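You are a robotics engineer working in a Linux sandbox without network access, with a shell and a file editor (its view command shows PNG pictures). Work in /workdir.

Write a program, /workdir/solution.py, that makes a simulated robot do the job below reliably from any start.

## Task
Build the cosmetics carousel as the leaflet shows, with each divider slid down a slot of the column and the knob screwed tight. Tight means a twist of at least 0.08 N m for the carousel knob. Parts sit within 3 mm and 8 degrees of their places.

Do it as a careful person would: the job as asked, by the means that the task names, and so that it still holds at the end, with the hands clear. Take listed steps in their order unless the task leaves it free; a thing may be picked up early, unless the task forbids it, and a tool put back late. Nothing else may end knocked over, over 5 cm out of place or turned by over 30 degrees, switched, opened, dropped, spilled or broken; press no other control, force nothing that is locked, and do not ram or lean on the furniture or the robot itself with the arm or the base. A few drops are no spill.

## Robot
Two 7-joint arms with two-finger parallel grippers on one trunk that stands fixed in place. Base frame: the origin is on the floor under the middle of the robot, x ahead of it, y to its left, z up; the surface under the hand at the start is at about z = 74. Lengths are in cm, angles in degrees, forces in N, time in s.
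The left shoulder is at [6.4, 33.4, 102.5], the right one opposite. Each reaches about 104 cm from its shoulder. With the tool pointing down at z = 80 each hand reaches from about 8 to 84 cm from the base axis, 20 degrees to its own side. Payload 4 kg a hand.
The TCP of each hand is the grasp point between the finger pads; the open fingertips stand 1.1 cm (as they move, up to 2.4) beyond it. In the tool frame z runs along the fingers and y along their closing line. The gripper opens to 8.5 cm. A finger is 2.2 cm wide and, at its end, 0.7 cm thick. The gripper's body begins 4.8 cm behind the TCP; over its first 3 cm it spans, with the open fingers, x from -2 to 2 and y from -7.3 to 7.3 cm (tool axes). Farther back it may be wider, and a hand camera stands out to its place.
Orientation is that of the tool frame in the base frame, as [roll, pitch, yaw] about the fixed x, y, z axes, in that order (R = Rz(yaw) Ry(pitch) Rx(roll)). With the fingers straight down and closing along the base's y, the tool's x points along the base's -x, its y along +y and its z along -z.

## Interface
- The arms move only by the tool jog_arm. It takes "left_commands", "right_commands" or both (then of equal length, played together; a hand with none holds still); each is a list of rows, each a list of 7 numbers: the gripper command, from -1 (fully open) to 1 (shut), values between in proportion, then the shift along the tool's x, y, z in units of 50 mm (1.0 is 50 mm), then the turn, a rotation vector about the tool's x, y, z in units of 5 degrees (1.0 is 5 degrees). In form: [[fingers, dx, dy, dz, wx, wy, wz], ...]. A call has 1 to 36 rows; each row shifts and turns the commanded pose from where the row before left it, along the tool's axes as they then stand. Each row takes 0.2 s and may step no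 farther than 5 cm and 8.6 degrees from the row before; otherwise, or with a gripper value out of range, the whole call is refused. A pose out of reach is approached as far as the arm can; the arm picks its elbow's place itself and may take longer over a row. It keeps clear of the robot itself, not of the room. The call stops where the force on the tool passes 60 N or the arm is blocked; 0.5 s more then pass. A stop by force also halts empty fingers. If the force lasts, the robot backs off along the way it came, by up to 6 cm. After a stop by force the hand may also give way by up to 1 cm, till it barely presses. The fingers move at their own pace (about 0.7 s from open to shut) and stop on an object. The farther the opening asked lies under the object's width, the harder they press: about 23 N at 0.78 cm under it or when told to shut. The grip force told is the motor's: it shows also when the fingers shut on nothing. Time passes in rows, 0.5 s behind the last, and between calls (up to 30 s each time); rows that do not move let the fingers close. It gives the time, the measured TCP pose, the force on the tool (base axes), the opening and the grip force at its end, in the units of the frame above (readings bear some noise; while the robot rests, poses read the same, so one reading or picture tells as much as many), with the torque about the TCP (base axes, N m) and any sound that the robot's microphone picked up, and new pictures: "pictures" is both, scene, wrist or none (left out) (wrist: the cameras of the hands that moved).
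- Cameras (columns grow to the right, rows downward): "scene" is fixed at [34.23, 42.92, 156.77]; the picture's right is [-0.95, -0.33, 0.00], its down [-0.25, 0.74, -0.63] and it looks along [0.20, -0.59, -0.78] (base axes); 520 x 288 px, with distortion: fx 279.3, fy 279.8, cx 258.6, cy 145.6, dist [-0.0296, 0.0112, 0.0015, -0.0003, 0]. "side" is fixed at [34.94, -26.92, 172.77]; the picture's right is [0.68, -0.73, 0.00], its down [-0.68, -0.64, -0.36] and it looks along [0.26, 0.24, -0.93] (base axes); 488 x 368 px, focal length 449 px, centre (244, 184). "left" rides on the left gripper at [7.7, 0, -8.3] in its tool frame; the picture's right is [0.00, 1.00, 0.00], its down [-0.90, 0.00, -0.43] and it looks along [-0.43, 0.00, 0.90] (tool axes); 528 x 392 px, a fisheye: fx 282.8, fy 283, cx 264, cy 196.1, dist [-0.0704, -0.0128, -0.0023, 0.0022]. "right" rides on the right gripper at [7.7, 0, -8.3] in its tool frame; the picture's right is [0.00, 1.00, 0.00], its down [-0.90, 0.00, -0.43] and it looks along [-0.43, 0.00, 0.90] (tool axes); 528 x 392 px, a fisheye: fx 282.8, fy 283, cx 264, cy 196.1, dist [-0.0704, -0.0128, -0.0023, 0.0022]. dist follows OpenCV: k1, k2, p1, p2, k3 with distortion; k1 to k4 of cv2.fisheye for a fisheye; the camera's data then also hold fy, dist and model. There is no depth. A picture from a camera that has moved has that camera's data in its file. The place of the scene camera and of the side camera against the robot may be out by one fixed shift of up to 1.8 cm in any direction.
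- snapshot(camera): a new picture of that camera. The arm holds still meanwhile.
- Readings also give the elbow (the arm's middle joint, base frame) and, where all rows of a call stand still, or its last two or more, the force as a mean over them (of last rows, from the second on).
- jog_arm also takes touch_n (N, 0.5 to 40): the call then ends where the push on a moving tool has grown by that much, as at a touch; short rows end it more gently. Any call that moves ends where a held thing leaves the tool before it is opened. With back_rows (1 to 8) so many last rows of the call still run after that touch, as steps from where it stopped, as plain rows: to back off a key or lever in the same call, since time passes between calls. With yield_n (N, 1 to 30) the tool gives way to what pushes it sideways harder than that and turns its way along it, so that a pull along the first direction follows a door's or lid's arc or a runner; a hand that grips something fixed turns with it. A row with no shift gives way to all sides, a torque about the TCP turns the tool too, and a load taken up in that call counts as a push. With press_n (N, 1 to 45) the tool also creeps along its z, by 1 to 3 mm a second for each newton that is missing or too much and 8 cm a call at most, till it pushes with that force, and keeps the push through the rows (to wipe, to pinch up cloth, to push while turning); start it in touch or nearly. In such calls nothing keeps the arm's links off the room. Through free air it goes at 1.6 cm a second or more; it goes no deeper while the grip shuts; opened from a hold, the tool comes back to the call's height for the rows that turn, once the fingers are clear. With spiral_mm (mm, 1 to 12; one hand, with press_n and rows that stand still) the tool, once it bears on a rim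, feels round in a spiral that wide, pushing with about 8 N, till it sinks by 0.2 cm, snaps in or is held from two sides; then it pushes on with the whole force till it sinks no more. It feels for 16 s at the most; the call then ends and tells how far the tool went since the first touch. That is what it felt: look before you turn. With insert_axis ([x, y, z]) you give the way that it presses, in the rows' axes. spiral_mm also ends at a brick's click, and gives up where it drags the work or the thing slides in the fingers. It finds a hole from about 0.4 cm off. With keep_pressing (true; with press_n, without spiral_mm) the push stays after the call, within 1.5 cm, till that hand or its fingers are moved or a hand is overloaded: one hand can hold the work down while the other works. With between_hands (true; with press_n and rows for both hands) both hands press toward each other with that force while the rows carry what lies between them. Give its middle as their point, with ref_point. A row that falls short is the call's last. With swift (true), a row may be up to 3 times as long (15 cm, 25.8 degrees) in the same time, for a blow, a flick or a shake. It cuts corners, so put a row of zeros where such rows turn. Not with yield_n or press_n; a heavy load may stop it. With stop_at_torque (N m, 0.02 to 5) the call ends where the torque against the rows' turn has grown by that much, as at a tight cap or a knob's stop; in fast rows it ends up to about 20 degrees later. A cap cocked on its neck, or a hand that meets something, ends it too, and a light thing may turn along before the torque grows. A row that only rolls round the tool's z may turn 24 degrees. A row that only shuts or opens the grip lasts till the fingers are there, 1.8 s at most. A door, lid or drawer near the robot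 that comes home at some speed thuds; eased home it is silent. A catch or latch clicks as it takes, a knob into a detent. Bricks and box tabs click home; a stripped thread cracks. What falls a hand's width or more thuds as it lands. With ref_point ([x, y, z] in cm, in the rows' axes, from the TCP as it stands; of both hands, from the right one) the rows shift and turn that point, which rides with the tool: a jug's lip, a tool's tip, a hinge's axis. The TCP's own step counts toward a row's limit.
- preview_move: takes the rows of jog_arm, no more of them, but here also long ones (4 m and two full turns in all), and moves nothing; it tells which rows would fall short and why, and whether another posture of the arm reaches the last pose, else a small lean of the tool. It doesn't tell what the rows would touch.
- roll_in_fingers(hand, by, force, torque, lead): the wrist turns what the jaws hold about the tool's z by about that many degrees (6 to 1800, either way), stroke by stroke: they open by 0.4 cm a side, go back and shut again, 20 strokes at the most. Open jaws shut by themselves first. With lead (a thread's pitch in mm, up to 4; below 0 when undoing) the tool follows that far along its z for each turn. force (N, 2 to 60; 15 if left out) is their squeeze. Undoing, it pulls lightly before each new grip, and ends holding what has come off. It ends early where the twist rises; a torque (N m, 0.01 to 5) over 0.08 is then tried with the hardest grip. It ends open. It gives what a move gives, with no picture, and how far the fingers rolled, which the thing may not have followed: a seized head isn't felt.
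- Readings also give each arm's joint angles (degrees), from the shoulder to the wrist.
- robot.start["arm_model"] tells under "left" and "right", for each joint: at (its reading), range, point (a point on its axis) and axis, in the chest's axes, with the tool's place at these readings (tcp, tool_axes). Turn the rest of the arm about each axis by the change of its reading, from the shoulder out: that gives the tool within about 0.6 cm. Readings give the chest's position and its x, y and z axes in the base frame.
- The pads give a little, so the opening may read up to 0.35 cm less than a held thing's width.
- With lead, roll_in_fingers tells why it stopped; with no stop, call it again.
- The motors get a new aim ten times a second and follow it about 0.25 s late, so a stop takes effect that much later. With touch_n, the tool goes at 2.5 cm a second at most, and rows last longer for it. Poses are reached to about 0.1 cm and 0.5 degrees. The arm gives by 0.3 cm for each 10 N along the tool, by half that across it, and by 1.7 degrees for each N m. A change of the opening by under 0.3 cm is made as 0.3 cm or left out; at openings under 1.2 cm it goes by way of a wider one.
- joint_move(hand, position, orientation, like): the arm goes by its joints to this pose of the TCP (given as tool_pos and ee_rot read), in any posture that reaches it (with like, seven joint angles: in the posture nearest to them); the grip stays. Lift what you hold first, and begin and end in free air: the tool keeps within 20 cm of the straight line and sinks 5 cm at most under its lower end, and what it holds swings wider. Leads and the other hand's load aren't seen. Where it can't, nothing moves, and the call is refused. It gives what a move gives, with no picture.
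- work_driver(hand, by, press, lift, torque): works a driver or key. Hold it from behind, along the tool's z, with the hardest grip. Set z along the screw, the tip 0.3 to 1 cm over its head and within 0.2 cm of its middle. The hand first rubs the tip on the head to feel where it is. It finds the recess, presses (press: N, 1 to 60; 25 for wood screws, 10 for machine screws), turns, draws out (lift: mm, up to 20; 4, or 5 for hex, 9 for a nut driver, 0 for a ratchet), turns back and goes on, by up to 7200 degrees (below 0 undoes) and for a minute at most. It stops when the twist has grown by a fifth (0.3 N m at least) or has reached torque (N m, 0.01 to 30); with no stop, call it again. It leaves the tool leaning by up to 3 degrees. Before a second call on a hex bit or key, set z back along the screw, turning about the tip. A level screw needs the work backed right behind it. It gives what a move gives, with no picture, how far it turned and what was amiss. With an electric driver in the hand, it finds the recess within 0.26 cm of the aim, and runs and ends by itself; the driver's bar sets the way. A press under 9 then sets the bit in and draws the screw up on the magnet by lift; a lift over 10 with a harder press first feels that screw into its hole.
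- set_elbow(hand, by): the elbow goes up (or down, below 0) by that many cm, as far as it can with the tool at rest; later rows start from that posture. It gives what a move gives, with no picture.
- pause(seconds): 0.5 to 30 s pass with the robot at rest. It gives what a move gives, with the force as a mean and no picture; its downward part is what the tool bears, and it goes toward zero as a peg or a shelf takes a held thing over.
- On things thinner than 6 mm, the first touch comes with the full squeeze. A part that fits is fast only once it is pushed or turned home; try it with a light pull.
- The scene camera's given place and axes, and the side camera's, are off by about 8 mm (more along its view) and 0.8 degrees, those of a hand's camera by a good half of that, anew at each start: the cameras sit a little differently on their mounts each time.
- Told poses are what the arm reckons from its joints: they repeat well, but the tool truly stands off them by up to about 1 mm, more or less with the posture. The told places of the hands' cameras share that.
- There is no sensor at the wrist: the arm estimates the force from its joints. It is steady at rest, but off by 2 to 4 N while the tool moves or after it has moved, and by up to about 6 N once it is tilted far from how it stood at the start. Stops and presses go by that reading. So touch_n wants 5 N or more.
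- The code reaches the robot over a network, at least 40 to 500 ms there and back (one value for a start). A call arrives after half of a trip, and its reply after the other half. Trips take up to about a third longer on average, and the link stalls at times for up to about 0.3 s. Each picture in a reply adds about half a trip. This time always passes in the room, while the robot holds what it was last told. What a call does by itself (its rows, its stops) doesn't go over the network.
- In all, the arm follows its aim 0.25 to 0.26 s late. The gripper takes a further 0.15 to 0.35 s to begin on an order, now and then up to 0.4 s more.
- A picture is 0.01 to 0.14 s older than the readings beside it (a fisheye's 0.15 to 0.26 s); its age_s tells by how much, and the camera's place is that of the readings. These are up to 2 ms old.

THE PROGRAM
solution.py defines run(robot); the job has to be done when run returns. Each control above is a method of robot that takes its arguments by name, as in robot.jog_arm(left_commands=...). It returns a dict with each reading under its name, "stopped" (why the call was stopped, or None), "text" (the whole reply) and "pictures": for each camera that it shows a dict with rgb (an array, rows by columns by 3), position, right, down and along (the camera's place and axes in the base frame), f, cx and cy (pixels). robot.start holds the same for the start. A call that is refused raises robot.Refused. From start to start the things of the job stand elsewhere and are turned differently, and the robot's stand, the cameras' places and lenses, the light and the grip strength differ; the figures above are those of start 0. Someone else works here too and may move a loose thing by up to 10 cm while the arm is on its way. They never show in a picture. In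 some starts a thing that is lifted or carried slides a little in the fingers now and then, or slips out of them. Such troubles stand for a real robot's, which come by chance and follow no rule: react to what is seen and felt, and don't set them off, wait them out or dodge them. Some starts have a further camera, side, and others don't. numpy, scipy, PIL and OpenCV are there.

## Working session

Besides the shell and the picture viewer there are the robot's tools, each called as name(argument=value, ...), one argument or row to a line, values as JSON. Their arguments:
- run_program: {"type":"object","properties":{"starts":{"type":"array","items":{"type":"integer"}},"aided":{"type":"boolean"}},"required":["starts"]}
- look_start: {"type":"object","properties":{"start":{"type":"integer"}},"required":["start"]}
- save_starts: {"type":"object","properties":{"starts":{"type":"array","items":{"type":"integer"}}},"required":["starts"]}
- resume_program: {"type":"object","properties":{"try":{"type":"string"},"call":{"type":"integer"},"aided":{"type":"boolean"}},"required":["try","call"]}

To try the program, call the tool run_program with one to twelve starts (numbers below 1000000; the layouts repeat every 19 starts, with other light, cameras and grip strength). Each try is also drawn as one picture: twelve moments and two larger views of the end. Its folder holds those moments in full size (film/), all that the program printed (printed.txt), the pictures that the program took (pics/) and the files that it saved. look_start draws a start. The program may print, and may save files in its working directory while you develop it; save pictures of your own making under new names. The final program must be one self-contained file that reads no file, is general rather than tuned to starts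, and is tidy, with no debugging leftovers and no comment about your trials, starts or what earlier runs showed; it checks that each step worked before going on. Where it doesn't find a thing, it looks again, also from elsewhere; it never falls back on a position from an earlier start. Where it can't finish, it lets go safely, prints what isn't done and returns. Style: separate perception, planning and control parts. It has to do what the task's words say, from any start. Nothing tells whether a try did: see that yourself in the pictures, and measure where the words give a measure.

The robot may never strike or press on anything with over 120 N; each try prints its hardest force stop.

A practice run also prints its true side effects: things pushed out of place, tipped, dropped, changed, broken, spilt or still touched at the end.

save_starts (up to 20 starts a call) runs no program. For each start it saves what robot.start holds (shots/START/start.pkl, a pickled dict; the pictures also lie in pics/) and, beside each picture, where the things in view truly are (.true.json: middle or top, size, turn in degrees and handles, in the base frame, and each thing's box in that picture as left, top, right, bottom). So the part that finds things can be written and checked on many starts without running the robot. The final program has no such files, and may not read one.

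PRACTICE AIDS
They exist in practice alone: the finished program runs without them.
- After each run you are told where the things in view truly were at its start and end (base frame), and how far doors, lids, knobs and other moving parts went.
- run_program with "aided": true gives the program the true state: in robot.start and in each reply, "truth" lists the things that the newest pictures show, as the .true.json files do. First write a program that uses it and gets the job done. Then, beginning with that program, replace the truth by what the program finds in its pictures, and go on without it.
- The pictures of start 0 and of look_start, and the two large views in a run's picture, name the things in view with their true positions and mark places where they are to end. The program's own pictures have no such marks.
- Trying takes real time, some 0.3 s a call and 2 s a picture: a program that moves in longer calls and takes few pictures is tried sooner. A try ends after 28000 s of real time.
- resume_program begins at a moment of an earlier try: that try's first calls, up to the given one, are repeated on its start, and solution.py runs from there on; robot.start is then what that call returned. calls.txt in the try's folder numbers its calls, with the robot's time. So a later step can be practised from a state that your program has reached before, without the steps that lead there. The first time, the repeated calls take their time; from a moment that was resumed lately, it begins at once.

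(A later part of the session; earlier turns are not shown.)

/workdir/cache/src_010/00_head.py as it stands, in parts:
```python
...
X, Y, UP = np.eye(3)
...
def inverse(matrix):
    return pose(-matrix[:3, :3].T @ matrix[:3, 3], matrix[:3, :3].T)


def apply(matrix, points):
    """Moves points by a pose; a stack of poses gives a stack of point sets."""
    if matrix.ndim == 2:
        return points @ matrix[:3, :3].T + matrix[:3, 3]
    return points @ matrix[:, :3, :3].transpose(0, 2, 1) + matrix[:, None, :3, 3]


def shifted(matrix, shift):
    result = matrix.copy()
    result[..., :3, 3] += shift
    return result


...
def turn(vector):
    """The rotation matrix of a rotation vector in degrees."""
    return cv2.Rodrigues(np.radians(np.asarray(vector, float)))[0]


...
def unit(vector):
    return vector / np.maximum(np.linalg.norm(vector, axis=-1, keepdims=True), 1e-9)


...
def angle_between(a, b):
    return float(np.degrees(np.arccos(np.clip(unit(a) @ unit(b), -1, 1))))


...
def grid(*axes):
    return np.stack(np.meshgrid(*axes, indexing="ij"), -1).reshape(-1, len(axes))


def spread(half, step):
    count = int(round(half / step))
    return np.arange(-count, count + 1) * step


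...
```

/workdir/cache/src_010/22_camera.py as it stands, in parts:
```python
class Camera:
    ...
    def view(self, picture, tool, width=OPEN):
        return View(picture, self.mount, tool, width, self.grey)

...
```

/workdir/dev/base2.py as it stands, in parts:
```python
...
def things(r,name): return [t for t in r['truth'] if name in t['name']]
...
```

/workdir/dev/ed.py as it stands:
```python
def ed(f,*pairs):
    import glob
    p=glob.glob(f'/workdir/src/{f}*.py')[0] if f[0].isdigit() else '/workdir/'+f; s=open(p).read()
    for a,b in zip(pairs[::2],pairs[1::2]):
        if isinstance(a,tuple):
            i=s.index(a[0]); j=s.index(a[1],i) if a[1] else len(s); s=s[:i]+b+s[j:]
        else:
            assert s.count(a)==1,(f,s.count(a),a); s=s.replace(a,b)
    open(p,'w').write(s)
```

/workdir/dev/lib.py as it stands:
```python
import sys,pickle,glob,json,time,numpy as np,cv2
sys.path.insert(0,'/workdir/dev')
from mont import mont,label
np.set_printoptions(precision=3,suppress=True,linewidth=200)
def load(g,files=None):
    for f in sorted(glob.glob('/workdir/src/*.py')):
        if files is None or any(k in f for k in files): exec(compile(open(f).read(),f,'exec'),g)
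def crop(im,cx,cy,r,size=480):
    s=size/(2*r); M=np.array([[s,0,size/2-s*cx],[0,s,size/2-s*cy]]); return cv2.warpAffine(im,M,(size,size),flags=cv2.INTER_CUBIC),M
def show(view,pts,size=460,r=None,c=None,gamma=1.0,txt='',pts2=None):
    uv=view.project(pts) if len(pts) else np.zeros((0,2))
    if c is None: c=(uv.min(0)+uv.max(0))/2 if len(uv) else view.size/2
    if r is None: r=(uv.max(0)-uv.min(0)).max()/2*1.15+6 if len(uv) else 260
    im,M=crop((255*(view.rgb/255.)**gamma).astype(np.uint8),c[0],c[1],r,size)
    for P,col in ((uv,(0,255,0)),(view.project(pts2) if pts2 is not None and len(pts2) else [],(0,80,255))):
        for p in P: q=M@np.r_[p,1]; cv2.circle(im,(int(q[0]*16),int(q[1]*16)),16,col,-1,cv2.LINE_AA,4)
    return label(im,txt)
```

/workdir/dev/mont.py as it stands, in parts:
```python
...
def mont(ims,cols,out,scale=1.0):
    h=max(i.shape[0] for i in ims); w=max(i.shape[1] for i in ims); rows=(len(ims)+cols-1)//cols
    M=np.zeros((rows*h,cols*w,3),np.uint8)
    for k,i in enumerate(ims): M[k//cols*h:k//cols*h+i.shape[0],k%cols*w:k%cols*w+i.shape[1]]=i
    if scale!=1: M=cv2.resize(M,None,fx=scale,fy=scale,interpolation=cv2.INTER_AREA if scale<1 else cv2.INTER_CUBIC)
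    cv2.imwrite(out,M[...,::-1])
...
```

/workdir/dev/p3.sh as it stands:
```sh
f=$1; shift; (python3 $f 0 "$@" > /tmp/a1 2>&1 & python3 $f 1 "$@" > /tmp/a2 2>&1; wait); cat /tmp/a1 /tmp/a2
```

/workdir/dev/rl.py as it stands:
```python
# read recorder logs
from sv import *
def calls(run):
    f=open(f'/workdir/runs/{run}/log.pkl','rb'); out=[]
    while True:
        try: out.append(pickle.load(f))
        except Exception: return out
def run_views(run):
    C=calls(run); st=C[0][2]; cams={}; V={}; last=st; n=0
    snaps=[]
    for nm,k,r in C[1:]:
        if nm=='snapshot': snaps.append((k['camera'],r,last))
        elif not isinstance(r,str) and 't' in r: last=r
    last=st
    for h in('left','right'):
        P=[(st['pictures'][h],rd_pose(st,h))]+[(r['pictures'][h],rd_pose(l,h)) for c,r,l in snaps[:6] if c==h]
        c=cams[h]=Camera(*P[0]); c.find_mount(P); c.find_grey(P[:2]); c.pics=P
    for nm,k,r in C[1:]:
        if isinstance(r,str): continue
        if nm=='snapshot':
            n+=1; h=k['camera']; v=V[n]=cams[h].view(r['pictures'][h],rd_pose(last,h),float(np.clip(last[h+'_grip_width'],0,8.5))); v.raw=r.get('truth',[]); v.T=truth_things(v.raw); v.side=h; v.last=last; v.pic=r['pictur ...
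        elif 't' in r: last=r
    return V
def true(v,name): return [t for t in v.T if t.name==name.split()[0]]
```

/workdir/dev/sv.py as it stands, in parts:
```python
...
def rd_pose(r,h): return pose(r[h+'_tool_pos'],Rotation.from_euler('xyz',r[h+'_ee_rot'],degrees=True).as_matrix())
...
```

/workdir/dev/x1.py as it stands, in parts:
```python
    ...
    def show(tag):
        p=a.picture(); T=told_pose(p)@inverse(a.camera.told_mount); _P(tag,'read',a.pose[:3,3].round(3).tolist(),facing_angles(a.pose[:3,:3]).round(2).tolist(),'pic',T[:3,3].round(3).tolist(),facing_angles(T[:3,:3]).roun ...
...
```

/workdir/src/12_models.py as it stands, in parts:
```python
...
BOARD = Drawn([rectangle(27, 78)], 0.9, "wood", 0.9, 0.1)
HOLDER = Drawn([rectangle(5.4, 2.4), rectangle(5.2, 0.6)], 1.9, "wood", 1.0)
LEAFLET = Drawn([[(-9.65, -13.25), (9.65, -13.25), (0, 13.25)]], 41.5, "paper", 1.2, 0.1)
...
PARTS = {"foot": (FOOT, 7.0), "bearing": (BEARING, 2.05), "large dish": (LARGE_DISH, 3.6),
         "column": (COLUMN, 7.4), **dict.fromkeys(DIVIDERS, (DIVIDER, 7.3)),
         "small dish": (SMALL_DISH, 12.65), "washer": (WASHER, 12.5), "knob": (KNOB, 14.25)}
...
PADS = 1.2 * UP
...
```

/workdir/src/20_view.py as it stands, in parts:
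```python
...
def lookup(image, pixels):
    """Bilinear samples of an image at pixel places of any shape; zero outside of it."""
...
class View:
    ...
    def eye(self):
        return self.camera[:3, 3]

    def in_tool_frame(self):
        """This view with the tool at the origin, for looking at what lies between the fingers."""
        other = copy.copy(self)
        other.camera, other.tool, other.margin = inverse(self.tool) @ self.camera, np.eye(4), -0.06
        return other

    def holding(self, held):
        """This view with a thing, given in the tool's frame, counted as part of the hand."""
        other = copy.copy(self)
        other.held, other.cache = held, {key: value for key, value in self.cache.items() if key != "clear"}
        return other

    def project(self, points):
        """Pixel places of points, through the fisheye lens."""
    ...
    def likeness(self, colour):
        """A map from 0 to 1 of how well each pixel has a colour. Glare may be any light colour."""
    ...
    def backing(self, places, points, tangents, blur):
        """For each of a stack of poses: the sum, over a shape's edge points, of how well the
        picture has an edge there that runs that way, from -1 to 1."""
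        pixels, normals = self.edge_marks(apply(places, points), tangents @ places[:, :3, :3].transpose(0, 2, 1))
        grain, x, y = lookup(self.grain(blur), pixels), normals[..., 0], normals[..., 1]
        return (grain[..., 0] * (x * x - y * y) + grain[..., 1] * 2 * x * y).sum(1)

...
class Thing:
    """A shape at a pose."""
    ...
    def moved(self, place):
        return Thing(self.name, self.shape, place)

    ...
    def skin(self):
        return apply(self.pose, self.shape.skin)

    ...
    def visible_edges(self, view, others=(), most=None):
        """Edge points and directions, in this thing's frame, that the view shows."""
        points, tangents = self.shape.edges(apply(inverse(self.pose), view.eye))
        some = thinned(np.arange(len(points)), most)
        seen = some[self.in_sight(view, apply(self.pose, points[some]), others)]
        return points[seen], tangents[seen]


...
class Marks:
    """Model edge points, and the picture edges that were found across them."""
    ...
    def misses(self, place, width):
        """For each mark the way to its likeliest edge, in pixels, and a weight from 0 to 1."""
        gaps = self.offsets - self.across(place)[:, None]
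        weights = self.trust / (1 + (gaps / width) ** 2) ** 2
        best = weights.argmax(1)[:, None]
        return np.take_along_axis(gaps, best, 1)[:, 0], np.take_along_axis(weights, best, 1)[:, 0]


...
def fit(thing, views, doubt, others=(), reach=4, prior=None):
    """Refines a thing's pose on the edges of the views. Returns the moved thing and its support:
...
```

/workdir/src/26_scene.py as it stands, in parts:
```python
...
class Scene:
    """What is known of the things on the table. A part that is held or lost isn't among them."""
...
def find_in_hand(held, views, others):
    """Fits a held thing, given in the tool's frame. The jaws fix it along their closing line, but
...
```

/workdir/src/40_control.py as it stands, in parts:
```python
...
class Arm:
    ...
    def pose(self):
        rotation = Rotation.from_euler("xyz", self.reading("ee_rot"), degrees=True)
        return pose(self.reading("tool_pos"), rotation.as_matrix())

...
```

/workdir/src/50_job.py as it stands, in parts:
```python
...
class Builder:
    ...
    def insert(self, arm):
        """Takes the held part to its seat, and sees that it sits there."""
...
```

```bash
cd /workdir; cat > dev/cs.py <<'E'
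from rl import *
SH={**{n:s for n,(s,_) in PARTS.items()},'board':BOARD,'leaflet':LEAFLET}
def mk(t): return None if t is None else Thing(t[0],HOLDER if 'holder' in t[0] else SH[t[0]],t[1].copy())
def cases(runs,kinds):
    for run in runs:
        V=run_views(run); f=open(f'/workdir/runs/{run}/cases.pkl','rb')
        while True:
            try: c=pickle.load(f)
            except EOFError: break
            if c['kind'] not in kinds or any(n is None for n,_ in c['views']): continue
            c['views']=[V[n].holding(mk(h)) if h else V[n] for n,h in c['views']]; c['id']=f"{run[1:3]}_{run.split('start')[1]}/{c['call']}"
            if 'things' in c:
                S=c['scene']=Scene(); S.things={t[0]:mk(t) for t in c['things']}; S.built=c['built']; S.scenery=[S.things.get('leaflet',S.things['board'])]
            yield c
def runs_for(pat,part=None):
    R=sorted(p.split('/')[-2] for q in pat.split(',') for p in glob.glob(f'/workdir/runs/{q}*/cases.pkl')); return R if part is None else R[int(part)::2]
def raw(views,name,near):
    c=[t for v in views[::-1] for t in v.raw if name.split()[0] in t['name'] and 'centre' in t]
    return min(c,key=lambda t:np.linalg.norm(np.array(t['centre'])-near)) if c else None
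def errs(name,place,t):
    tl=angle_between(place[:3,2],UP); tt=t['tilt']
    if name!='knob' and 'dish' not in name: tl,tt=min(tl,180-tl),min(tt,180-tt)
    return np.linalg.norm(place[:3,3]-t['centre']),abs(tl-tt)
def pic(view,things,size=380,gamma=.8,txt='',others=()):
    P=[apply(t.pose,t.visible_edges(view,others)[0]) for t in things]; uv=view.project(np.vstack([t.skin() for t in things[:1]])); uv=np.clip(uv,0,view.size)
    return show(view,P[0],size,r=(uv.max(0)-uv.min(0)).max()/2*1.2+15,c=(uv.min(0)+uv.max(0))/2,gamma=gamma,txt=txt,pts2=P[1] if len(P)>1 else None)
E
cat > dev/t17.py <<'E'
from cs import *
E_=collections.defaultdict(list); ims=[]
for c in cases(runs_for(sys.argv[2],sys.argv[1]),['hand']):
    h=mk(c['held']); vs=c['views']; T=vs[-1].tool; t=raw(vs[-1:],h.name,apply(T,h.position))
    if t is None: continue
    r,s=find_in_hand(h,vs,[mk(o) for o in c['others']]); e0=errs(h.name,T@h.pose,t); e=errs(h.name,T@r.pose,t); E_[h.name[:3]].append(e[0])
    if e[0]>.3 or e[1]>5 or s<.25:
        print(c['id'],h.name,len(vs),'prior %.2f %.0f'%e0,'-> %.2f %.0f'%e,'s%.2f'%s); ims.append(pic(vs[-1],[h.moved(T@r.pose),h.moved(T@h.pose)],txt=c['id']))
print({k:(len(v),round(np.median(v),2)) for k,v in E_.items()})
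if ims: mont(ims[:12],4,f'v/h{sys.argv[1]}.png')
E
time sh dev/p3.sh dev/t17.py 011
```

```text
11_21/112 divider 1 1 prior 0.06 0 -> 0.42 5 s0.61
11_29/96 column 2 prior 0.62 3 -> 0.41 1 s0.24
11_29/99 column 1 prior 0.38 1 -> 1.98 25 s0.54
11_29/106 column 2 prior 2.03 25 -> 2.03 25 s0.46
11_29/109 column 1 prior 2.02 25 -> 2.02 25 s0.51
11_29/118 column 2 prior 1.95 25 -> 1.94 25 s0.45
11_29/121 column 1 prior 2.00 25 -> 2.00 25 s0.51
11_29/176 divider 1 1 prior 0.18 0 -> 1.03 4 s0.35
11_29/300 divider 2 1 prior 0.24 1 -> 0.64 0 s0.41
11_29/340 divider 4 2 prior 1.26 1 -> 0.68 0 s0.54
11_29/343 divider 4 1 prior 0.69 0 -> 0.90 9 s0.48
11_29/391 washer 2 prior 0.16 3 -> 1.04 23 s0.50
11_29/394 washer 1 prior 1.00 27 -> 1.00 27 s0.29
11_43/86 column 2 prior 0.47 2 -> 0.50 2 s0.29
11_43/114 divider 1 1 prior 0.06 0 -> 0.31 2 s0.40
11_43/155 divider 3 2 prior 0.18 0 -> 1.27 15 s0.50
11_43/159 divider 3 1 prior 1.33 15 -> 1.41 14 s0.57
11_43/170 divider 3 1 prior 0.23 0 -> 0.24 0 s0.20
11_43/190 divider 4 2 prior 0.70 0 -> 0.38 1 s0.67
11_43/193 divider 4 1 prior 0.44 1 -> 0.44 1 s0.54
11_43/232 washer 2 prior 0.11 1 -> 0.32 1 s0.56
{'foo': (3, np.float64(0.07)), 'bea': (6, np.float64(0.1)), 'lar': (6, np.float64(0.07)), 'col': (12, np.float64(0.46)), 'div': (32, np.float64(0.2)), 'sma': (6, np.float64(0.08)), 'was': (6, np.float64(0.28)), 'kno': (2, np.float64(0.06))}
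11_24/112 divider 1 1 prior 0.01 0 -> 0.37 2 s0.58
11_38/42 bearing 2 prior 0.39 1 -> 0.39 17 s0.75
11_38/46 bearing 1 prior 0.42 11 -> 0.29 11 s0.59
11_38/52 bearing 2 prior 0.11 11 -> 0.21 11 s0.74
11_38/55 bearing 1 prior 0.20 11 -> 0.22 11 s0.71
11_38/61 bearing 1 prior 0.30 12 -> 0.14 11 s0.57
11_47/133 divider 1 2 prior 0.14 0 -> 0.85 1 s0.49
11_47/136 divider 1 1 prior 0.85 1 -> 0.46 0 s0.44
11_47/158 divider 2 1 prior 0.19 0 -> 2.65 31 s0.54
11_47/164 divider 2 1 prior 2.68 31 -> 3.64 20 s0.40
11_47/171 divider 2 1 prior 3.69 42 -> 3.84 40 s0.45
11_47/177 divider 2 1 prior 3.80 41 -> 3.80 41 s0.44
11_47/183 divider 2 1 prior 3.82 41 -> 3.82 41 s0.43
11_47/189 divider 2 1 prior 3.76 41 -> 3.76 41 s0.42
11_47/196 divider 2 1 prior 3.78 40 -> 3.78 40 s0.43
{'foo': (3, np.float64(0.1)), 'bea': (11, np.float64(0.14)), 'lar': (6, np.float64(0.14)), 'col': (4, np.float64(0.1)), 'div': (18, np.float64(0.41)), 'sma': (2, np.float64(0.13)), 'was': (2, np.float64(0.16)), 'kno': (3, np.float64(0.05))}
real	0m35.232s
user	0m58.333s
sys	0m1.067s
```

View /workdir/v/h0.png

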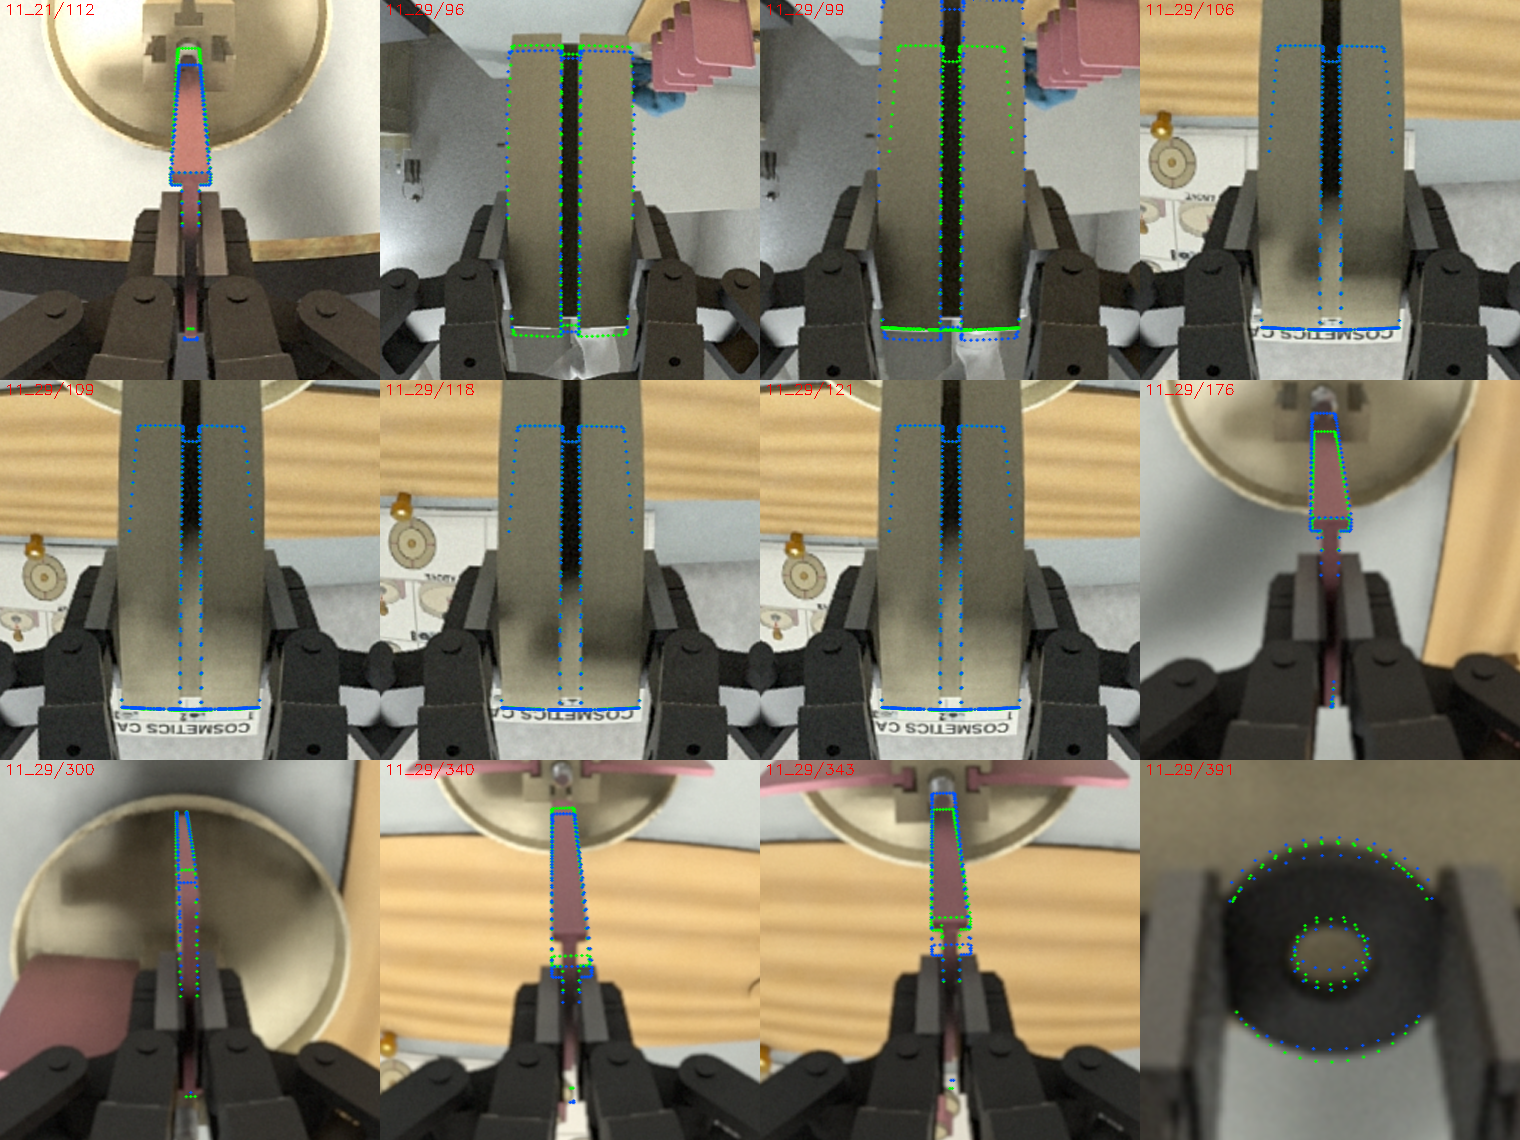

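```bash
cd /workdir; cat > dev/t18.py <<'E'
from cs import *
np.set_printoptions(precision=1,suppress=True)
for run in sorted(p.split('/')[-1] for q in sys.argv[1].split(',') for p in glob.glob(f'runs/{q}*')):
    C=calls(run); last=C[0][2]; tr=[]; H={}; o=[]; n=0; touched={}
    for nm,k,r in C[1:]:
        if isinstance(r,str): continue
        n+=1
        if nm=='snapshot':
            tr=[t for t in r.get('truth',[]) if 'centre' in t]; h=k['camera']
            if h in H and H[h]:
                name,p0,R0=H[h]; T=rd_pose(last,h); c=[t for t in tr if t['name']==name]
                if c:
                    t=min(c,key=lambda t:np.linalg.norm(apply(T,p0)-t['centre'])); d=np.array(t['centre'])-apply(T,p0)
                    if np.linalg.norm(d)>.28 and not touched[h]: o.append(f"c{n} {name.split()[-1][:4]} tool{d@T[:3,:3]} w{d} t{t['tilt']}")
                    H[h]=(name,apply(inverse(T),np.array(t['centre'],float)),R0)
            continue
        for h in('left','right'):
            if h+'_commands' in k and k.get('touch_n'): touched[h]=True
            if r[h+'_grip_force']>5 and last[h+'_grip_force']<5 and tr:
                T=rd_pose(r,h); t=min(tr,key=lambda t:np.linalg.norm(apply(T,np.array([0,0,2.]))-t['centre'])-(7 if 'dish' in t['name'] and r[h+'_grip_width']<.6 else 0)); H[h]=(t['name'],apply(inverse(T),np.array(t['centre'],float)),None); touched[h]=False
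            if r[h+'_grip_force']<5: H[h]=None
        last=r
    print(run,' | '.join(' '.join(x.split()) for x in o))
E
python3 dev/t18.py 010,011
```

```text
010_start19 
010_start20 
010_start21 c73 dish tool[ 0.3 -0.1 0.2] w[ 0.3 -0. -0.2] t1 | c104 colu tool[ 0. -0. 0.3] w[ 0.1 0. -0.3] t2 | c155 dish tool[ 3.6 -7.4 12.5] w[ 3.5 7.4 -12.5] t0 | c157 dish tool[-3.2 7.4 0. ] w[-3.1 -7.5 -0. ] t0
010_start22 c59 dish tool[-0.3 0.1 0.1] w[-0.2 0.2 -0.1] t1 | c130 dish tool[ 4.7 -7.2 12.5] w[ 4.8 7.1 -12.6] t0 | c132 dish tool[-4.4 7.5 -0. ] w[-4.4 -7.5 0.1] t0
010_start24 
010_start25 c106 divi tool[-0.1 0.1 0.7] w[-0.1 -0.1 -0.7] t0
010_start28 
010_start29 c61 dish tool[0. 0. 0.4] w[ 0. -0. -0.4] t1 | c85 colu tool[ 0.5 -0. 2.9] w[-0. -2.4 -1.7] t7
011_start21 c63 dish tool[-0.1 -0.1 0.8] w[-0. 0.1 -0.8] t2 | c128 divi tool[-0. -0. 0.6] w[-0. -0. -0.6] t2
011_start24 
011_start29 c96 colu tool[0.3 0. 0.2] w[ 0. -0. -0.4] t3 | c171 divi tool[ 0.1 -0.1 0.5] w[-0.1 0.1 -0.5] t1 | c293 dish tool[ 9. 2.7 12.4] w[ 2.8 8.9 -12.4] t0 | c295 dish tool[-6.2 -5.9 -0.1] w[-6. -6.1 0. ] t0 | c338 divi tool[0.2 0.1 0.5] w[-0.1 0.1 -0.5] t0 | c340 divi tool[ 0.2 -0. 0.7] w[-0. -0. -0.7] t1
011_start38 
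011_start43 c86 colu tool[0.1 0. 0.5] w[-0. -0.2 -0.5] t2 | c109 divi tool[ 0.1 -0.1 0.6] w[-0.1 0.1 -0.6] t1 | c188 divi tool[ 0.1 -0. 0.5] w[ 0. -0. -0.6] t0
011_start47 
```

```bash
cd /workdir; cat > /tmp/e.py <<'E'
import sys; sys.path.insert(0,'/workdir/dev')
from ed import ed
ed('26',('def find_in_hand',None),'''def explained(thing, views, others):
    """How many separate spots of the pictures' edges a thing explains, less those that it lacks."""
    total = 0.0
    for view in views:
        points, tangents = thing.visible_edges(view, others)
        if len(points):
            marks = Marks(view, thing.pose, points, tangents, 2.5)
            crowd = (np.linalg.norm(marks.pixels - marks.pixels[:, None], axis=2) < 2.5).sum(1)
            total += np.sum((marks.misses(thing.pose, 1.5)[1] - PC) / crowd)
    return total / len(views)


PC, PA, PB, PS, SD = 0.3, 2.0, 2.0, 1.0, (0.2, 0.04, 0.75)


def find_in_hand(held, views, others):
    """Fits a held thing, given in the tool's frame. The jaws fix it along their closing line, but
    it may have slid between them, most likely downward, or swung about the pads."""
    others = [other.moved(inverse(views[-1].tool) @ other.pose) for other in others]
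    down = unit(-views[-1].tool[2, :3] * [1, 0, 1])
    across, pivot = np.cross(Y, down), apply(inverse(held.pose), PADS)
    views = [view.in_tool_frame() for view in views]
    swing = np.r_[np.radians(np.cross(Y, held.position - PADS)), Y]
    doubt = np.column_stack([np.r_[SD[0] * down, 0, 0, 0], np.r_[SD[1] * across, 0, 0, 0], SD[2] * swing, 0.03 * np.eye(6)[1],
                             0.4 * np.eye(6)[3], 0.4 * np.eye(6)[5]])

    def oddness(places):
        slide = places[..., :3, :3] @ pivot + places[..., :3, 3] - PADS
        angle = np.degrees(np.arccos(np.clip(places[..., :3, 2] @ held.axis, -1, 1)))
        fall = slide @ down
        return (PS * np.log1p(np.square(fall / np.where(fall > 0, 0.5, 0.2)))
                + PA * np.log1p(np.square(slide @ across / 0.15)) + PB * np.log1p(np.square(angle / 2.5)))

    slides, rough = grid(np.arange(-1.2, 3.4, 0.15), spread(0.9, 0.15)) @ [down, across], []
    for angle in (*spread(6, 1.5), *range(-45, -8, 3), *range(9, 46, 3)):
        swung = held.moved(pose(PADS, turn(angle * Y)) @ pose(-PADS) @ held.pose)
        places = shifted(np.tile(swung.pose, (len(slides), 1, 1)), slides)
        points, tangents = swung.moved(shifted(swung.pose, 0.5 * down)).visible_edges(views[-1], others, 400)
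        score = np.mean([view.backing(places, points, tangents, 2) for view in views], axis=0)
        score = 60 * score / (len(points) + 30) - oddness(places)
        rough.append((score.max(), places[score.argmax()]))
    starts = [shifted(held.pose, fall * down) for fall in (0, 0.4, 0.8)]
    starts += [place for _, place in sorted(rough, key=lambda entry: -entry[0])[:5]]
    fits = [fit(held.moved(place), views, doubt, others)[0] for place in starts]
    scores = [explained(thing, views, others) - oddness(thing.pose) for thing in fits]
    return fits[np.argmax(scores)], max(scores)


''')
ed('20','''    doubt says: the spread of each part of a nudge."""''','''    doubt says: the spread of each part of a nudge, or the likely nudges as columns."""''',
'''    stiffness = 1 / np.square(np.asarray(doubt, float))
''','''    modes = np.diag(doubt) if np.ndim(doubt) == 1 else doubt
    stiffness = np.linalg.inv(modes @ modes.T)
''','weighted @ slopes + np.diag(stiffness), weighted @ gaps - stiffness * drift','weighted @ slopes + stiffness, weighted @ gaps - stiffness @ drift')
E
python3 /tmp/e.py; cat > dev/t17.py <<'E'
from cs import *
import sv
exec(sys.argv[3] if len(sys.argv)>3 else '',sv.__dict__); quiet=len(sys.argv)>4
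E_=collections.defaultdict(list); ims=[]; cur=None
for c in cases(runs_for(sys.argv[2],sys.argv[1]),['hand']):
    h=mk(c['held']); vs=c['views']; T=vs[-1].tool; t=raw(vs[-1:],h.name,apply(T,h.position))
    if t is None: continue
    if cur and cur[0].name==h.name and c['id'].split('/')[0]==cur[2] and 0<c['call']-cur[1]<9: h=cur[0]
    r,s=find_in_hand(h,vs,[mk(o) for o in c['others']]); e0=errs(h.name,T@h.pose,t); e=errs(h.name,T@r.pose,t); cur=(r,c['call'],c['id'].split('/')[0])
    d=apply(T,r.position)-t['centre']; d0=apply(T,h.position)-t['centre']; E_[h.name[:3]].append((np.hypot(*d[:2]),abs(d[2]),e[1],np.hypot(*d0[:2])))
    if e[0]>.3 or e[1]>4:
        if not quiet: print(c['id'],h.name,len(vs),'prior %.2f %.0f'%e0,'-> %.2f %.0f'%e,'s%.0f'%s,d.round(2))
        ims.append(pic(vs[-1],[h.moved(T@r.pose),h.moved(T@h.pose)],txt=c['id']))
print(len(ims),'bad',' '.join(f'{k}{len(v)}{np.median(v,0).round(2)}' for k,v in E_.items() if len(v)>3))
if ims: mont(ims[:12],4,f'v/h{sys.argv[1]}.png')
E
time sh dev/p3.sh dev/t17.py 011
```

```text
11_29/96 column 2 prior 0.62 3 -> 0.41 3 s32 [ 0.02 -0.06  0.4 ]
11_29/118 column 2 prior 1.95 25 -> 1.94 25 s28 [ 1.91 -0.03  0.32]
11_29/121 column 1 prior 1.99 25 -> 1.98 25 s24 [ 1.96 -0.02  0.28]
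11_29/340 divider 4 2 prior 1.26 1 -> 1.26 1 s24 [0.1  0.06 1.26]
11_29/343 divider 4 1 prior 1.27 1 -> 1.27 1 s22 [0.12 0.02 1.26]
11_29/349 divider 4 2 prior 1.70 1 -> 1.72 1 s18 [ 0.07 -0.    1.72]
11_29/352 divider 4 1 prior 1.71 1 -> 1.71 1 s20 [-0.11  0.02  1.71]
11_43/86 column 2 prior 0.47 2 -> 0.49 2 s37 [0.03 0.21 0.44]
8 bad bea6[0.1  0.04 0.18 0.06] lar6[0.05 0.03 0.34 0.09] col12[0.1  0.1  0.64 0.11] div32[0.06 0.11 0.38 0.06] sma6[0.08 0.02 0.45 0.1 ] was6[0.07 0.06 0.55 0.07]
11_38/42 bearing 2 prior 0.39 1 -> 0.32 0 s37 [ 0.17 -0.11  0.25]
11_38/46 bearing 1 prior 0.34 8 -> 0.23 8 s24 [ 0.11 -0.02  0.2 ]
11_38/52 bearing 2 prior 0.10 8 -> 0.16 9 s38 [-0.09  0.08  0.1 ]
11_38/55 bearing 1 prior 0.17 9 -> 0.18 9 s28 [-0.11  0.12  0.07]
11_38/61 bearing 1 prior 0.24 8 -> 0.10 8 s23 [0.04 0.04 0.08]
5 bad bea11[0.12 0.03 0.46 0.09] lar6[0.12 0.08 0.26 0.17] col4[0.1  0.09 0.15 0.06] div18[0.08 0.07 0.38 0.08]
real	0m54.286s
user	1m28.100s
sys	0m0.969s
```

```bash
cd /workdir; cat > dev/t19.py <<'E'
from cs import *
ims=[]
for c in cases(['011_start29','011_start43'],['hand']):
    if c['id'] not in('11_29/96','11_29/340','11_29/349','11_43/86'): continue
    h=mk(c['held']); vs=c['views']; T=vs[-1].tool; t=raw(vs[-1:],h.name,apply(T,h.position)); g=h.moved(pose(apply(inverse(T),np.array(t['centre'])),h.pose[:3,:3])); us=[v.in_tool_frame() for v in vs]
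    G=max((fit(g.moved(pose(g.position,turn(a*Y)@g.pose[:3,:3])),us[-1:],[.03,.03,.03,.3,1,.3])[0] for a in(-3,0,3)),key=lambda x:explained(x,us[-1:],()))
    print(c['id'],'prior',[round(explained(h,[u],()),1) for u in us],'true',[round(explained(G,[u],()),1) for u in us],(G.position-h.position).round(2),t['tilt'])
    ims.append(pic(vs[-1],[G.moved(T@G.pose),h.moved(T@h.pose)],size=620,txt=c['id']))
mont(ims,2,'v/a.png')
E
python3 dev/t19.py
```

```text
11_29/96 prior [np.float64(8.1), np.float64(7.7)] true [np.float64(18.6), np.float64(49.7)] [ 0.45 -0.    0.42] 3
11_29/340 prior [np.float64(16.8), np.float64(14.7)] true [np.float64(13.3), np.float64(20.3)] [ 0.37 -0.02  1.21] 1
11_29/349 prior [np.float64(16.1), np.float64(13.2)] true [np.float64(15.5), np.float64(10.9)] [0.38 0.   1.21] 7
11_43/86 prior [np.float64(21.8), np.float64(-1.0)] true [np.float64(-20.6), np.float64(86.3)] [0.03 0.   0.47] 2
```

View /workdir/v/a.png

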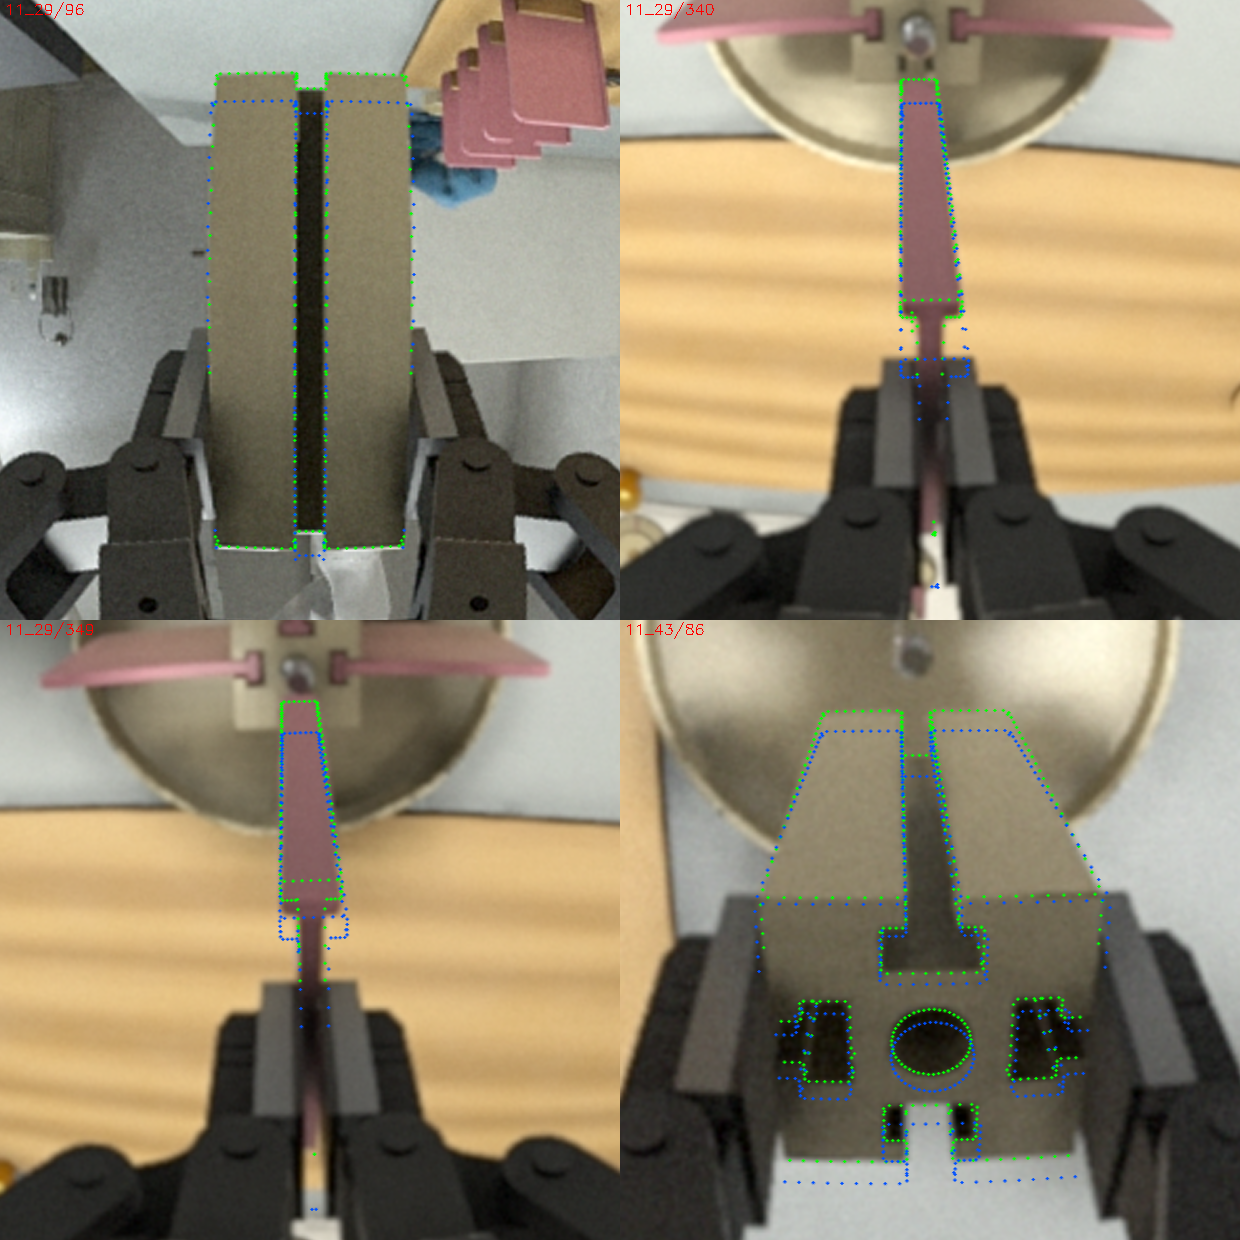

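```bash
cd /workdir; cat > /tmp/e.py <<'E'
import sys; sys.path.insert(0,'/workdir/dev')
from ed import ed
ed('26',('def explained',None),'''def explained(thing, view, others):
    """How many separate spots of edge, beside its own colour, a thing explains in a view, less
    those that it lacks."""
    points, tangents = thing.visible_edges(view, others)
    if len(points) < 8:
        return 0.0
    marks = Marks(view, thing.pose, points, tangents, 2.5)
    crowd = (np.linalg.norm(marks.pixels - marks.pixels[:, None], axis=2) < 2.5).sum(1)
    beside = lookup(view.likeness(thing.shape.colour), marks.pixels + np.array([[[3]], [[-3]]]) * marks.normals)
    weights = marks.misses(thing.pose, 1.5)[1] * (1 - PK + PK * beside.max(0))
    return float(np.sum((weights - PC) / crowd))


PK, PC, PA, PB, PS, SD = 0.6, 0.25, 2.0, 2.0, 1.0, (0.2, 0.04, 0.75)


def find_in_hand(held, view, others):
    """Fits a held thing, given in the tool's frame. The jaws fix it along their closing line, but
    it may have slid between them, most likely downward, or swung about the pads."""
    others = [other.moved(inverse(view.tool) @ other.pose) for other in others]
    down = unit(-view.tool[2, :3] * [1, 0, 1])
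    across, pivot, view = np.cross(Y, down), apply(inverse(held.pose), PADS), view.in_tool_frame()
    swing = np.r_[np.radians(np.cross(Y, held.position - PADS)), Y]
    doubt = np.column_stack([np.r_[SD[0] * down, 0, 0, 0], np.r_[SD[1] * across, 0, 0, 0], SD[2] * swing, 0.03 * np.eye(6)[1],
                             0.4 * np.eye(6)[3], 0.4 * np.eye(6)[5]])

    def oddness(places):
        slide = places[..., :3, :3] @ pivot + places[..., :3, 3] - PADS
        angle = np.degrees(np.arccos(np.clip(places[..., :3, 2] @ held.axis, -1, 1)))
        fall = slide @ down
        return (PS * np.log1p(np.square(fall / np.where(fall > 0, 0.5, 0.2)))
                + PA * np.log1p(np.square(slide @ across / 0.15)) + PB * np.log1p(np.square(angle / 2.5)))

    slides, rough = grid(np.arange(-1.2, 3.4, 0.15), spread(0.9, 0.15)) @ [down, across], []
    for angle in (*spread(6, 1.5), *range(-45, -8, 3), *range(9, 46, 3)):
        swung = held.moved(pose(PADS, turn(angle * Y)) @ pose(-PADS) @ held.pose)
        places = shifted(np.tile(swung.pose, (len(slides), 1, 1)), slides)
        points, tangents = swung.moved(shifted(swung.pose, 0.5 * down)).visible_edges(view, others, 400)
        score = 60 * view.backing(places, points, tangents, 2) / (len(points) + 30) - oddness(places)
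        rough.append((score.max(), places[score.argmax()]))
    starts = [shifted(held.pose, fall * down) for fall in (0, 0.3, 0.6, 0.9, 1.2)]
    starts += [place for _, place in sorted(rough, key=lambda entry: -entry[0])[:5]]
    fits = [fit(held.moved(place), [view], doubt, others)[0] for place in starts]
    scores = [explained(thing, view, others) - oddness(thing.pose) for thing in fits]
    return fits[np.argmax(scores)], max(scores)


''')
ed('dev/t17.py',"r,s=find_in_hand(h,vs,[mk(o) for o in c['others']]); e0","r=h\n    for v in vs: r,s=find_in_hand(r,v,[mk(o) for o in c['others']])\n    e0")
E
python3 /tmp/e.py; time sh dev/p3.sh dev/t17.py 011;  sh dev/p3.sh dev/t17.py 011 "PK=0" q
```

```text
11_29/118 column 2 prior 1.95 25 -> 1.94 25 s34 [ 1.91 -0.03  0.32]
11_29/121 column 1 prior 1.99 25 -> 1.98 25 s31 [ 1.96 -0.02  0.28]
11_29/182 divider 1 2 prior 0.11 1 -> 0.33 3 s15 [ 0.23  0.06 -0.23]
3 bad bea6[0.06 0.04 0.12 0.05] lar6[0.05 0.03 0.26 0.09] col12[0.09 0.07 0.58 0.1 ] div32[0.07 0.08 0.42 0.06] sma6[0.08 0.02 0.44 0.09] was6[0.07 0.06 0.62 0.07]
11_38/46 bearing 1 prior 0.29 8 -> 0.22 8 s8 [ 0.11 -0.02  0.18]
11_38/52 bearing 2 prior 0.10 8 -> 0.17 8 s15 [-0.09  0.09  0.11]
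11_38/55 bearing 1 prior 0.18 9 -> 0.17 9 s7 [-0.11  0.12  0.05]
11_38/61 bearing 1 prior 0.22 8 -> 0.12 8 s12 [0.04 0.05 0.1 ]
4 bad bea11[0.12 0.03 0.59 0.09] lar6[0.11 0.06 0.25 0.17] col4[0.11 0.1  0.14 0.06] div18[0.06 0.09 0.51 0.06]
5 bad bea6[0.1  0.04 0.16 0.07] lar6[0.05 0.03 0.25 0.09] col12[0.09 0.07 0.58 0.1 ] div32[0.08 0.08 0.44 0.06] sma6[0.08 0.02 0.46 0.09] was6[0.07 0.06 0.62 0.07]
5 bad bea11[0.12 0.01 0.45 0.09] lar6[0.12 0.06 0.24 0.17] col4[0.11 0.1  0.14 0.06] div18[0.06 0.08 0.66 0.06]
real	0m54.596s
user	1m29.502s
sys	0m0.861s
```

```bash
cd /workdir; cat > dev/t20.py <<'E'
from cs import *
import sv
exec(sys.argv[3] if len(sys.argv)>3 else '',sv.__dict__); R=collections.defaultdict(list); cur=None
for c in cases(runs_for(sys.argv[2],sys.argv[1]),['hand']):
    h=mk(c['held']); vs=c['views']; T=vs[-1].tool; t=raw(vs[-1:],h.name,apply(T,h.position)); O=[mk(o) for o in c['others']]
    if t is None or h.name=='foot' or max(np.array(errs(h.name,T@h.pose,t))/[.2,2])>1 or len(R[h.name[:3]+str(len(vs))])>=4: continue
    down=unit(-T[2,:3]*[1,0,1]); row=[]
    for s,a in((.5,2),(1.5,-4),(0,12),(0,-20),(-1,0)):
        p=h.moved(shifted(pose(PADS,turn(-a*Y))@pose(-PADS)@h.pose,-s*down)); r,_=find_in_hand(p,vs[-1],O); row.append(np.linalg.norm(r.position-h.position)<.35 and angle_between(r.axis,h.axis)<5)
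    R[h.name[:3]+str(len(vs))].append(row)
print(' '.join(f"{k}:{''.join(map(str,np.sum(v,0)))}/{len(v)}" for k,v in sorted(R.items())))
E
time sh dev/p3.sh dev/t20.py 011;  sh dev/p3.sh dev/t20.py 011 "PA,PB,PS=1.2,1.2,.7";  sh dev/p3.sh dev/t17.py 011 "PA,PB,PS=1.2,1.2,.7"
```

```text
bea1:22222/2 bea2:33333/3 col1:22222/2 col2:22222/2 div1:44144/4 div2:44244/4 kno1:11111/1 kno2:11111/1 lar1:33333/3 sma1:33333/3 sma2:22222/2 was2:22022/2
bea1:33233/3 bea2:32133/3 col1:22222/2 col2:22222/2 div1:44143/4 div2:44344/4 kno1:22222/2 kno2:11111/1 lar1:33333/3 sma1:11111/1 sma2:11111/1 was1:11010/1
bea1:22222/2 bea2:33333/3 col1:22222/2 col2:22222/2 div1:44234/4 div2:44444/4 kno1:11111/1 kno2:11111/1 lar1:33333/3 sma1:33333/3 sma2:22222/2 was2:22012/2
bea1:33233/3 bea2:31133/3 col1:22222/2 col2:22222/2 div1:44344/4 div2:44444/4 kno1:22222/2 kno2:11111/1 lar1:33333/3 sma1:11111/1 sma2:11111/1 was1:11010/1
11_29/118 column 2 prior 1.95 25 -> 1.94 25 s34 [ 1.91 -0.03  0.32]
11_29/121 column 1 prior 1.99 25 -> 1.98 25 s31 [ 1.96 -0.02  0.28]
11_43/170 divider 3 1 prior 0.24 0 -> 0.31 2 s8 [ 0.04 -0.3   0.05]
11_43/190 divider 4 2 prior 0.70 0 -> 0.31 1 s35 [ 0.28  0.02 -0.14]
11_43/193 divider 4 1 prior 0.35 1 -> 0.36 1 s30 [ 0.29  0.02 -0.21]
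5 bad bea6[0.06 0.04 0.12 0.05] lar6[0.05 0.03 0.26 0.09] col12[0.09 0.07 0.58 0.1 ] div32[0.06 0.08 0.27 0.06] sma6[0.08 0.02 0.44 0.09] was6[0.11 0.12 1.61 0.08]
11_38/46 bearing 1 prior 0.29 8 -> 0.22 8 s8 [ 0.11 -0.02  0.18]
11_38/52 bearing 2 prior 0.10 8 -> 0.16 8 s15 [-0.09  0.09  0.1 ]
11_38/55 bearing 1 prior 0.17 9 -> 0.16 7 s7 [-0.1   0.12  0.03]
11_38/61 bearing 1 prior 0.20 7 -> 0.07 7 s13 [0.04 0.04 0.05]
4 bad bea11[0.12 0.03 0.59 0.09] lar6[0.11 0.06 0.24 0.17] col4[0.11 0.1  0.14 0.06] div18[0.05 0.08 0.35 0.05]
real	1m27.888s
user	2m48.644s
sys	0m0.527s
```

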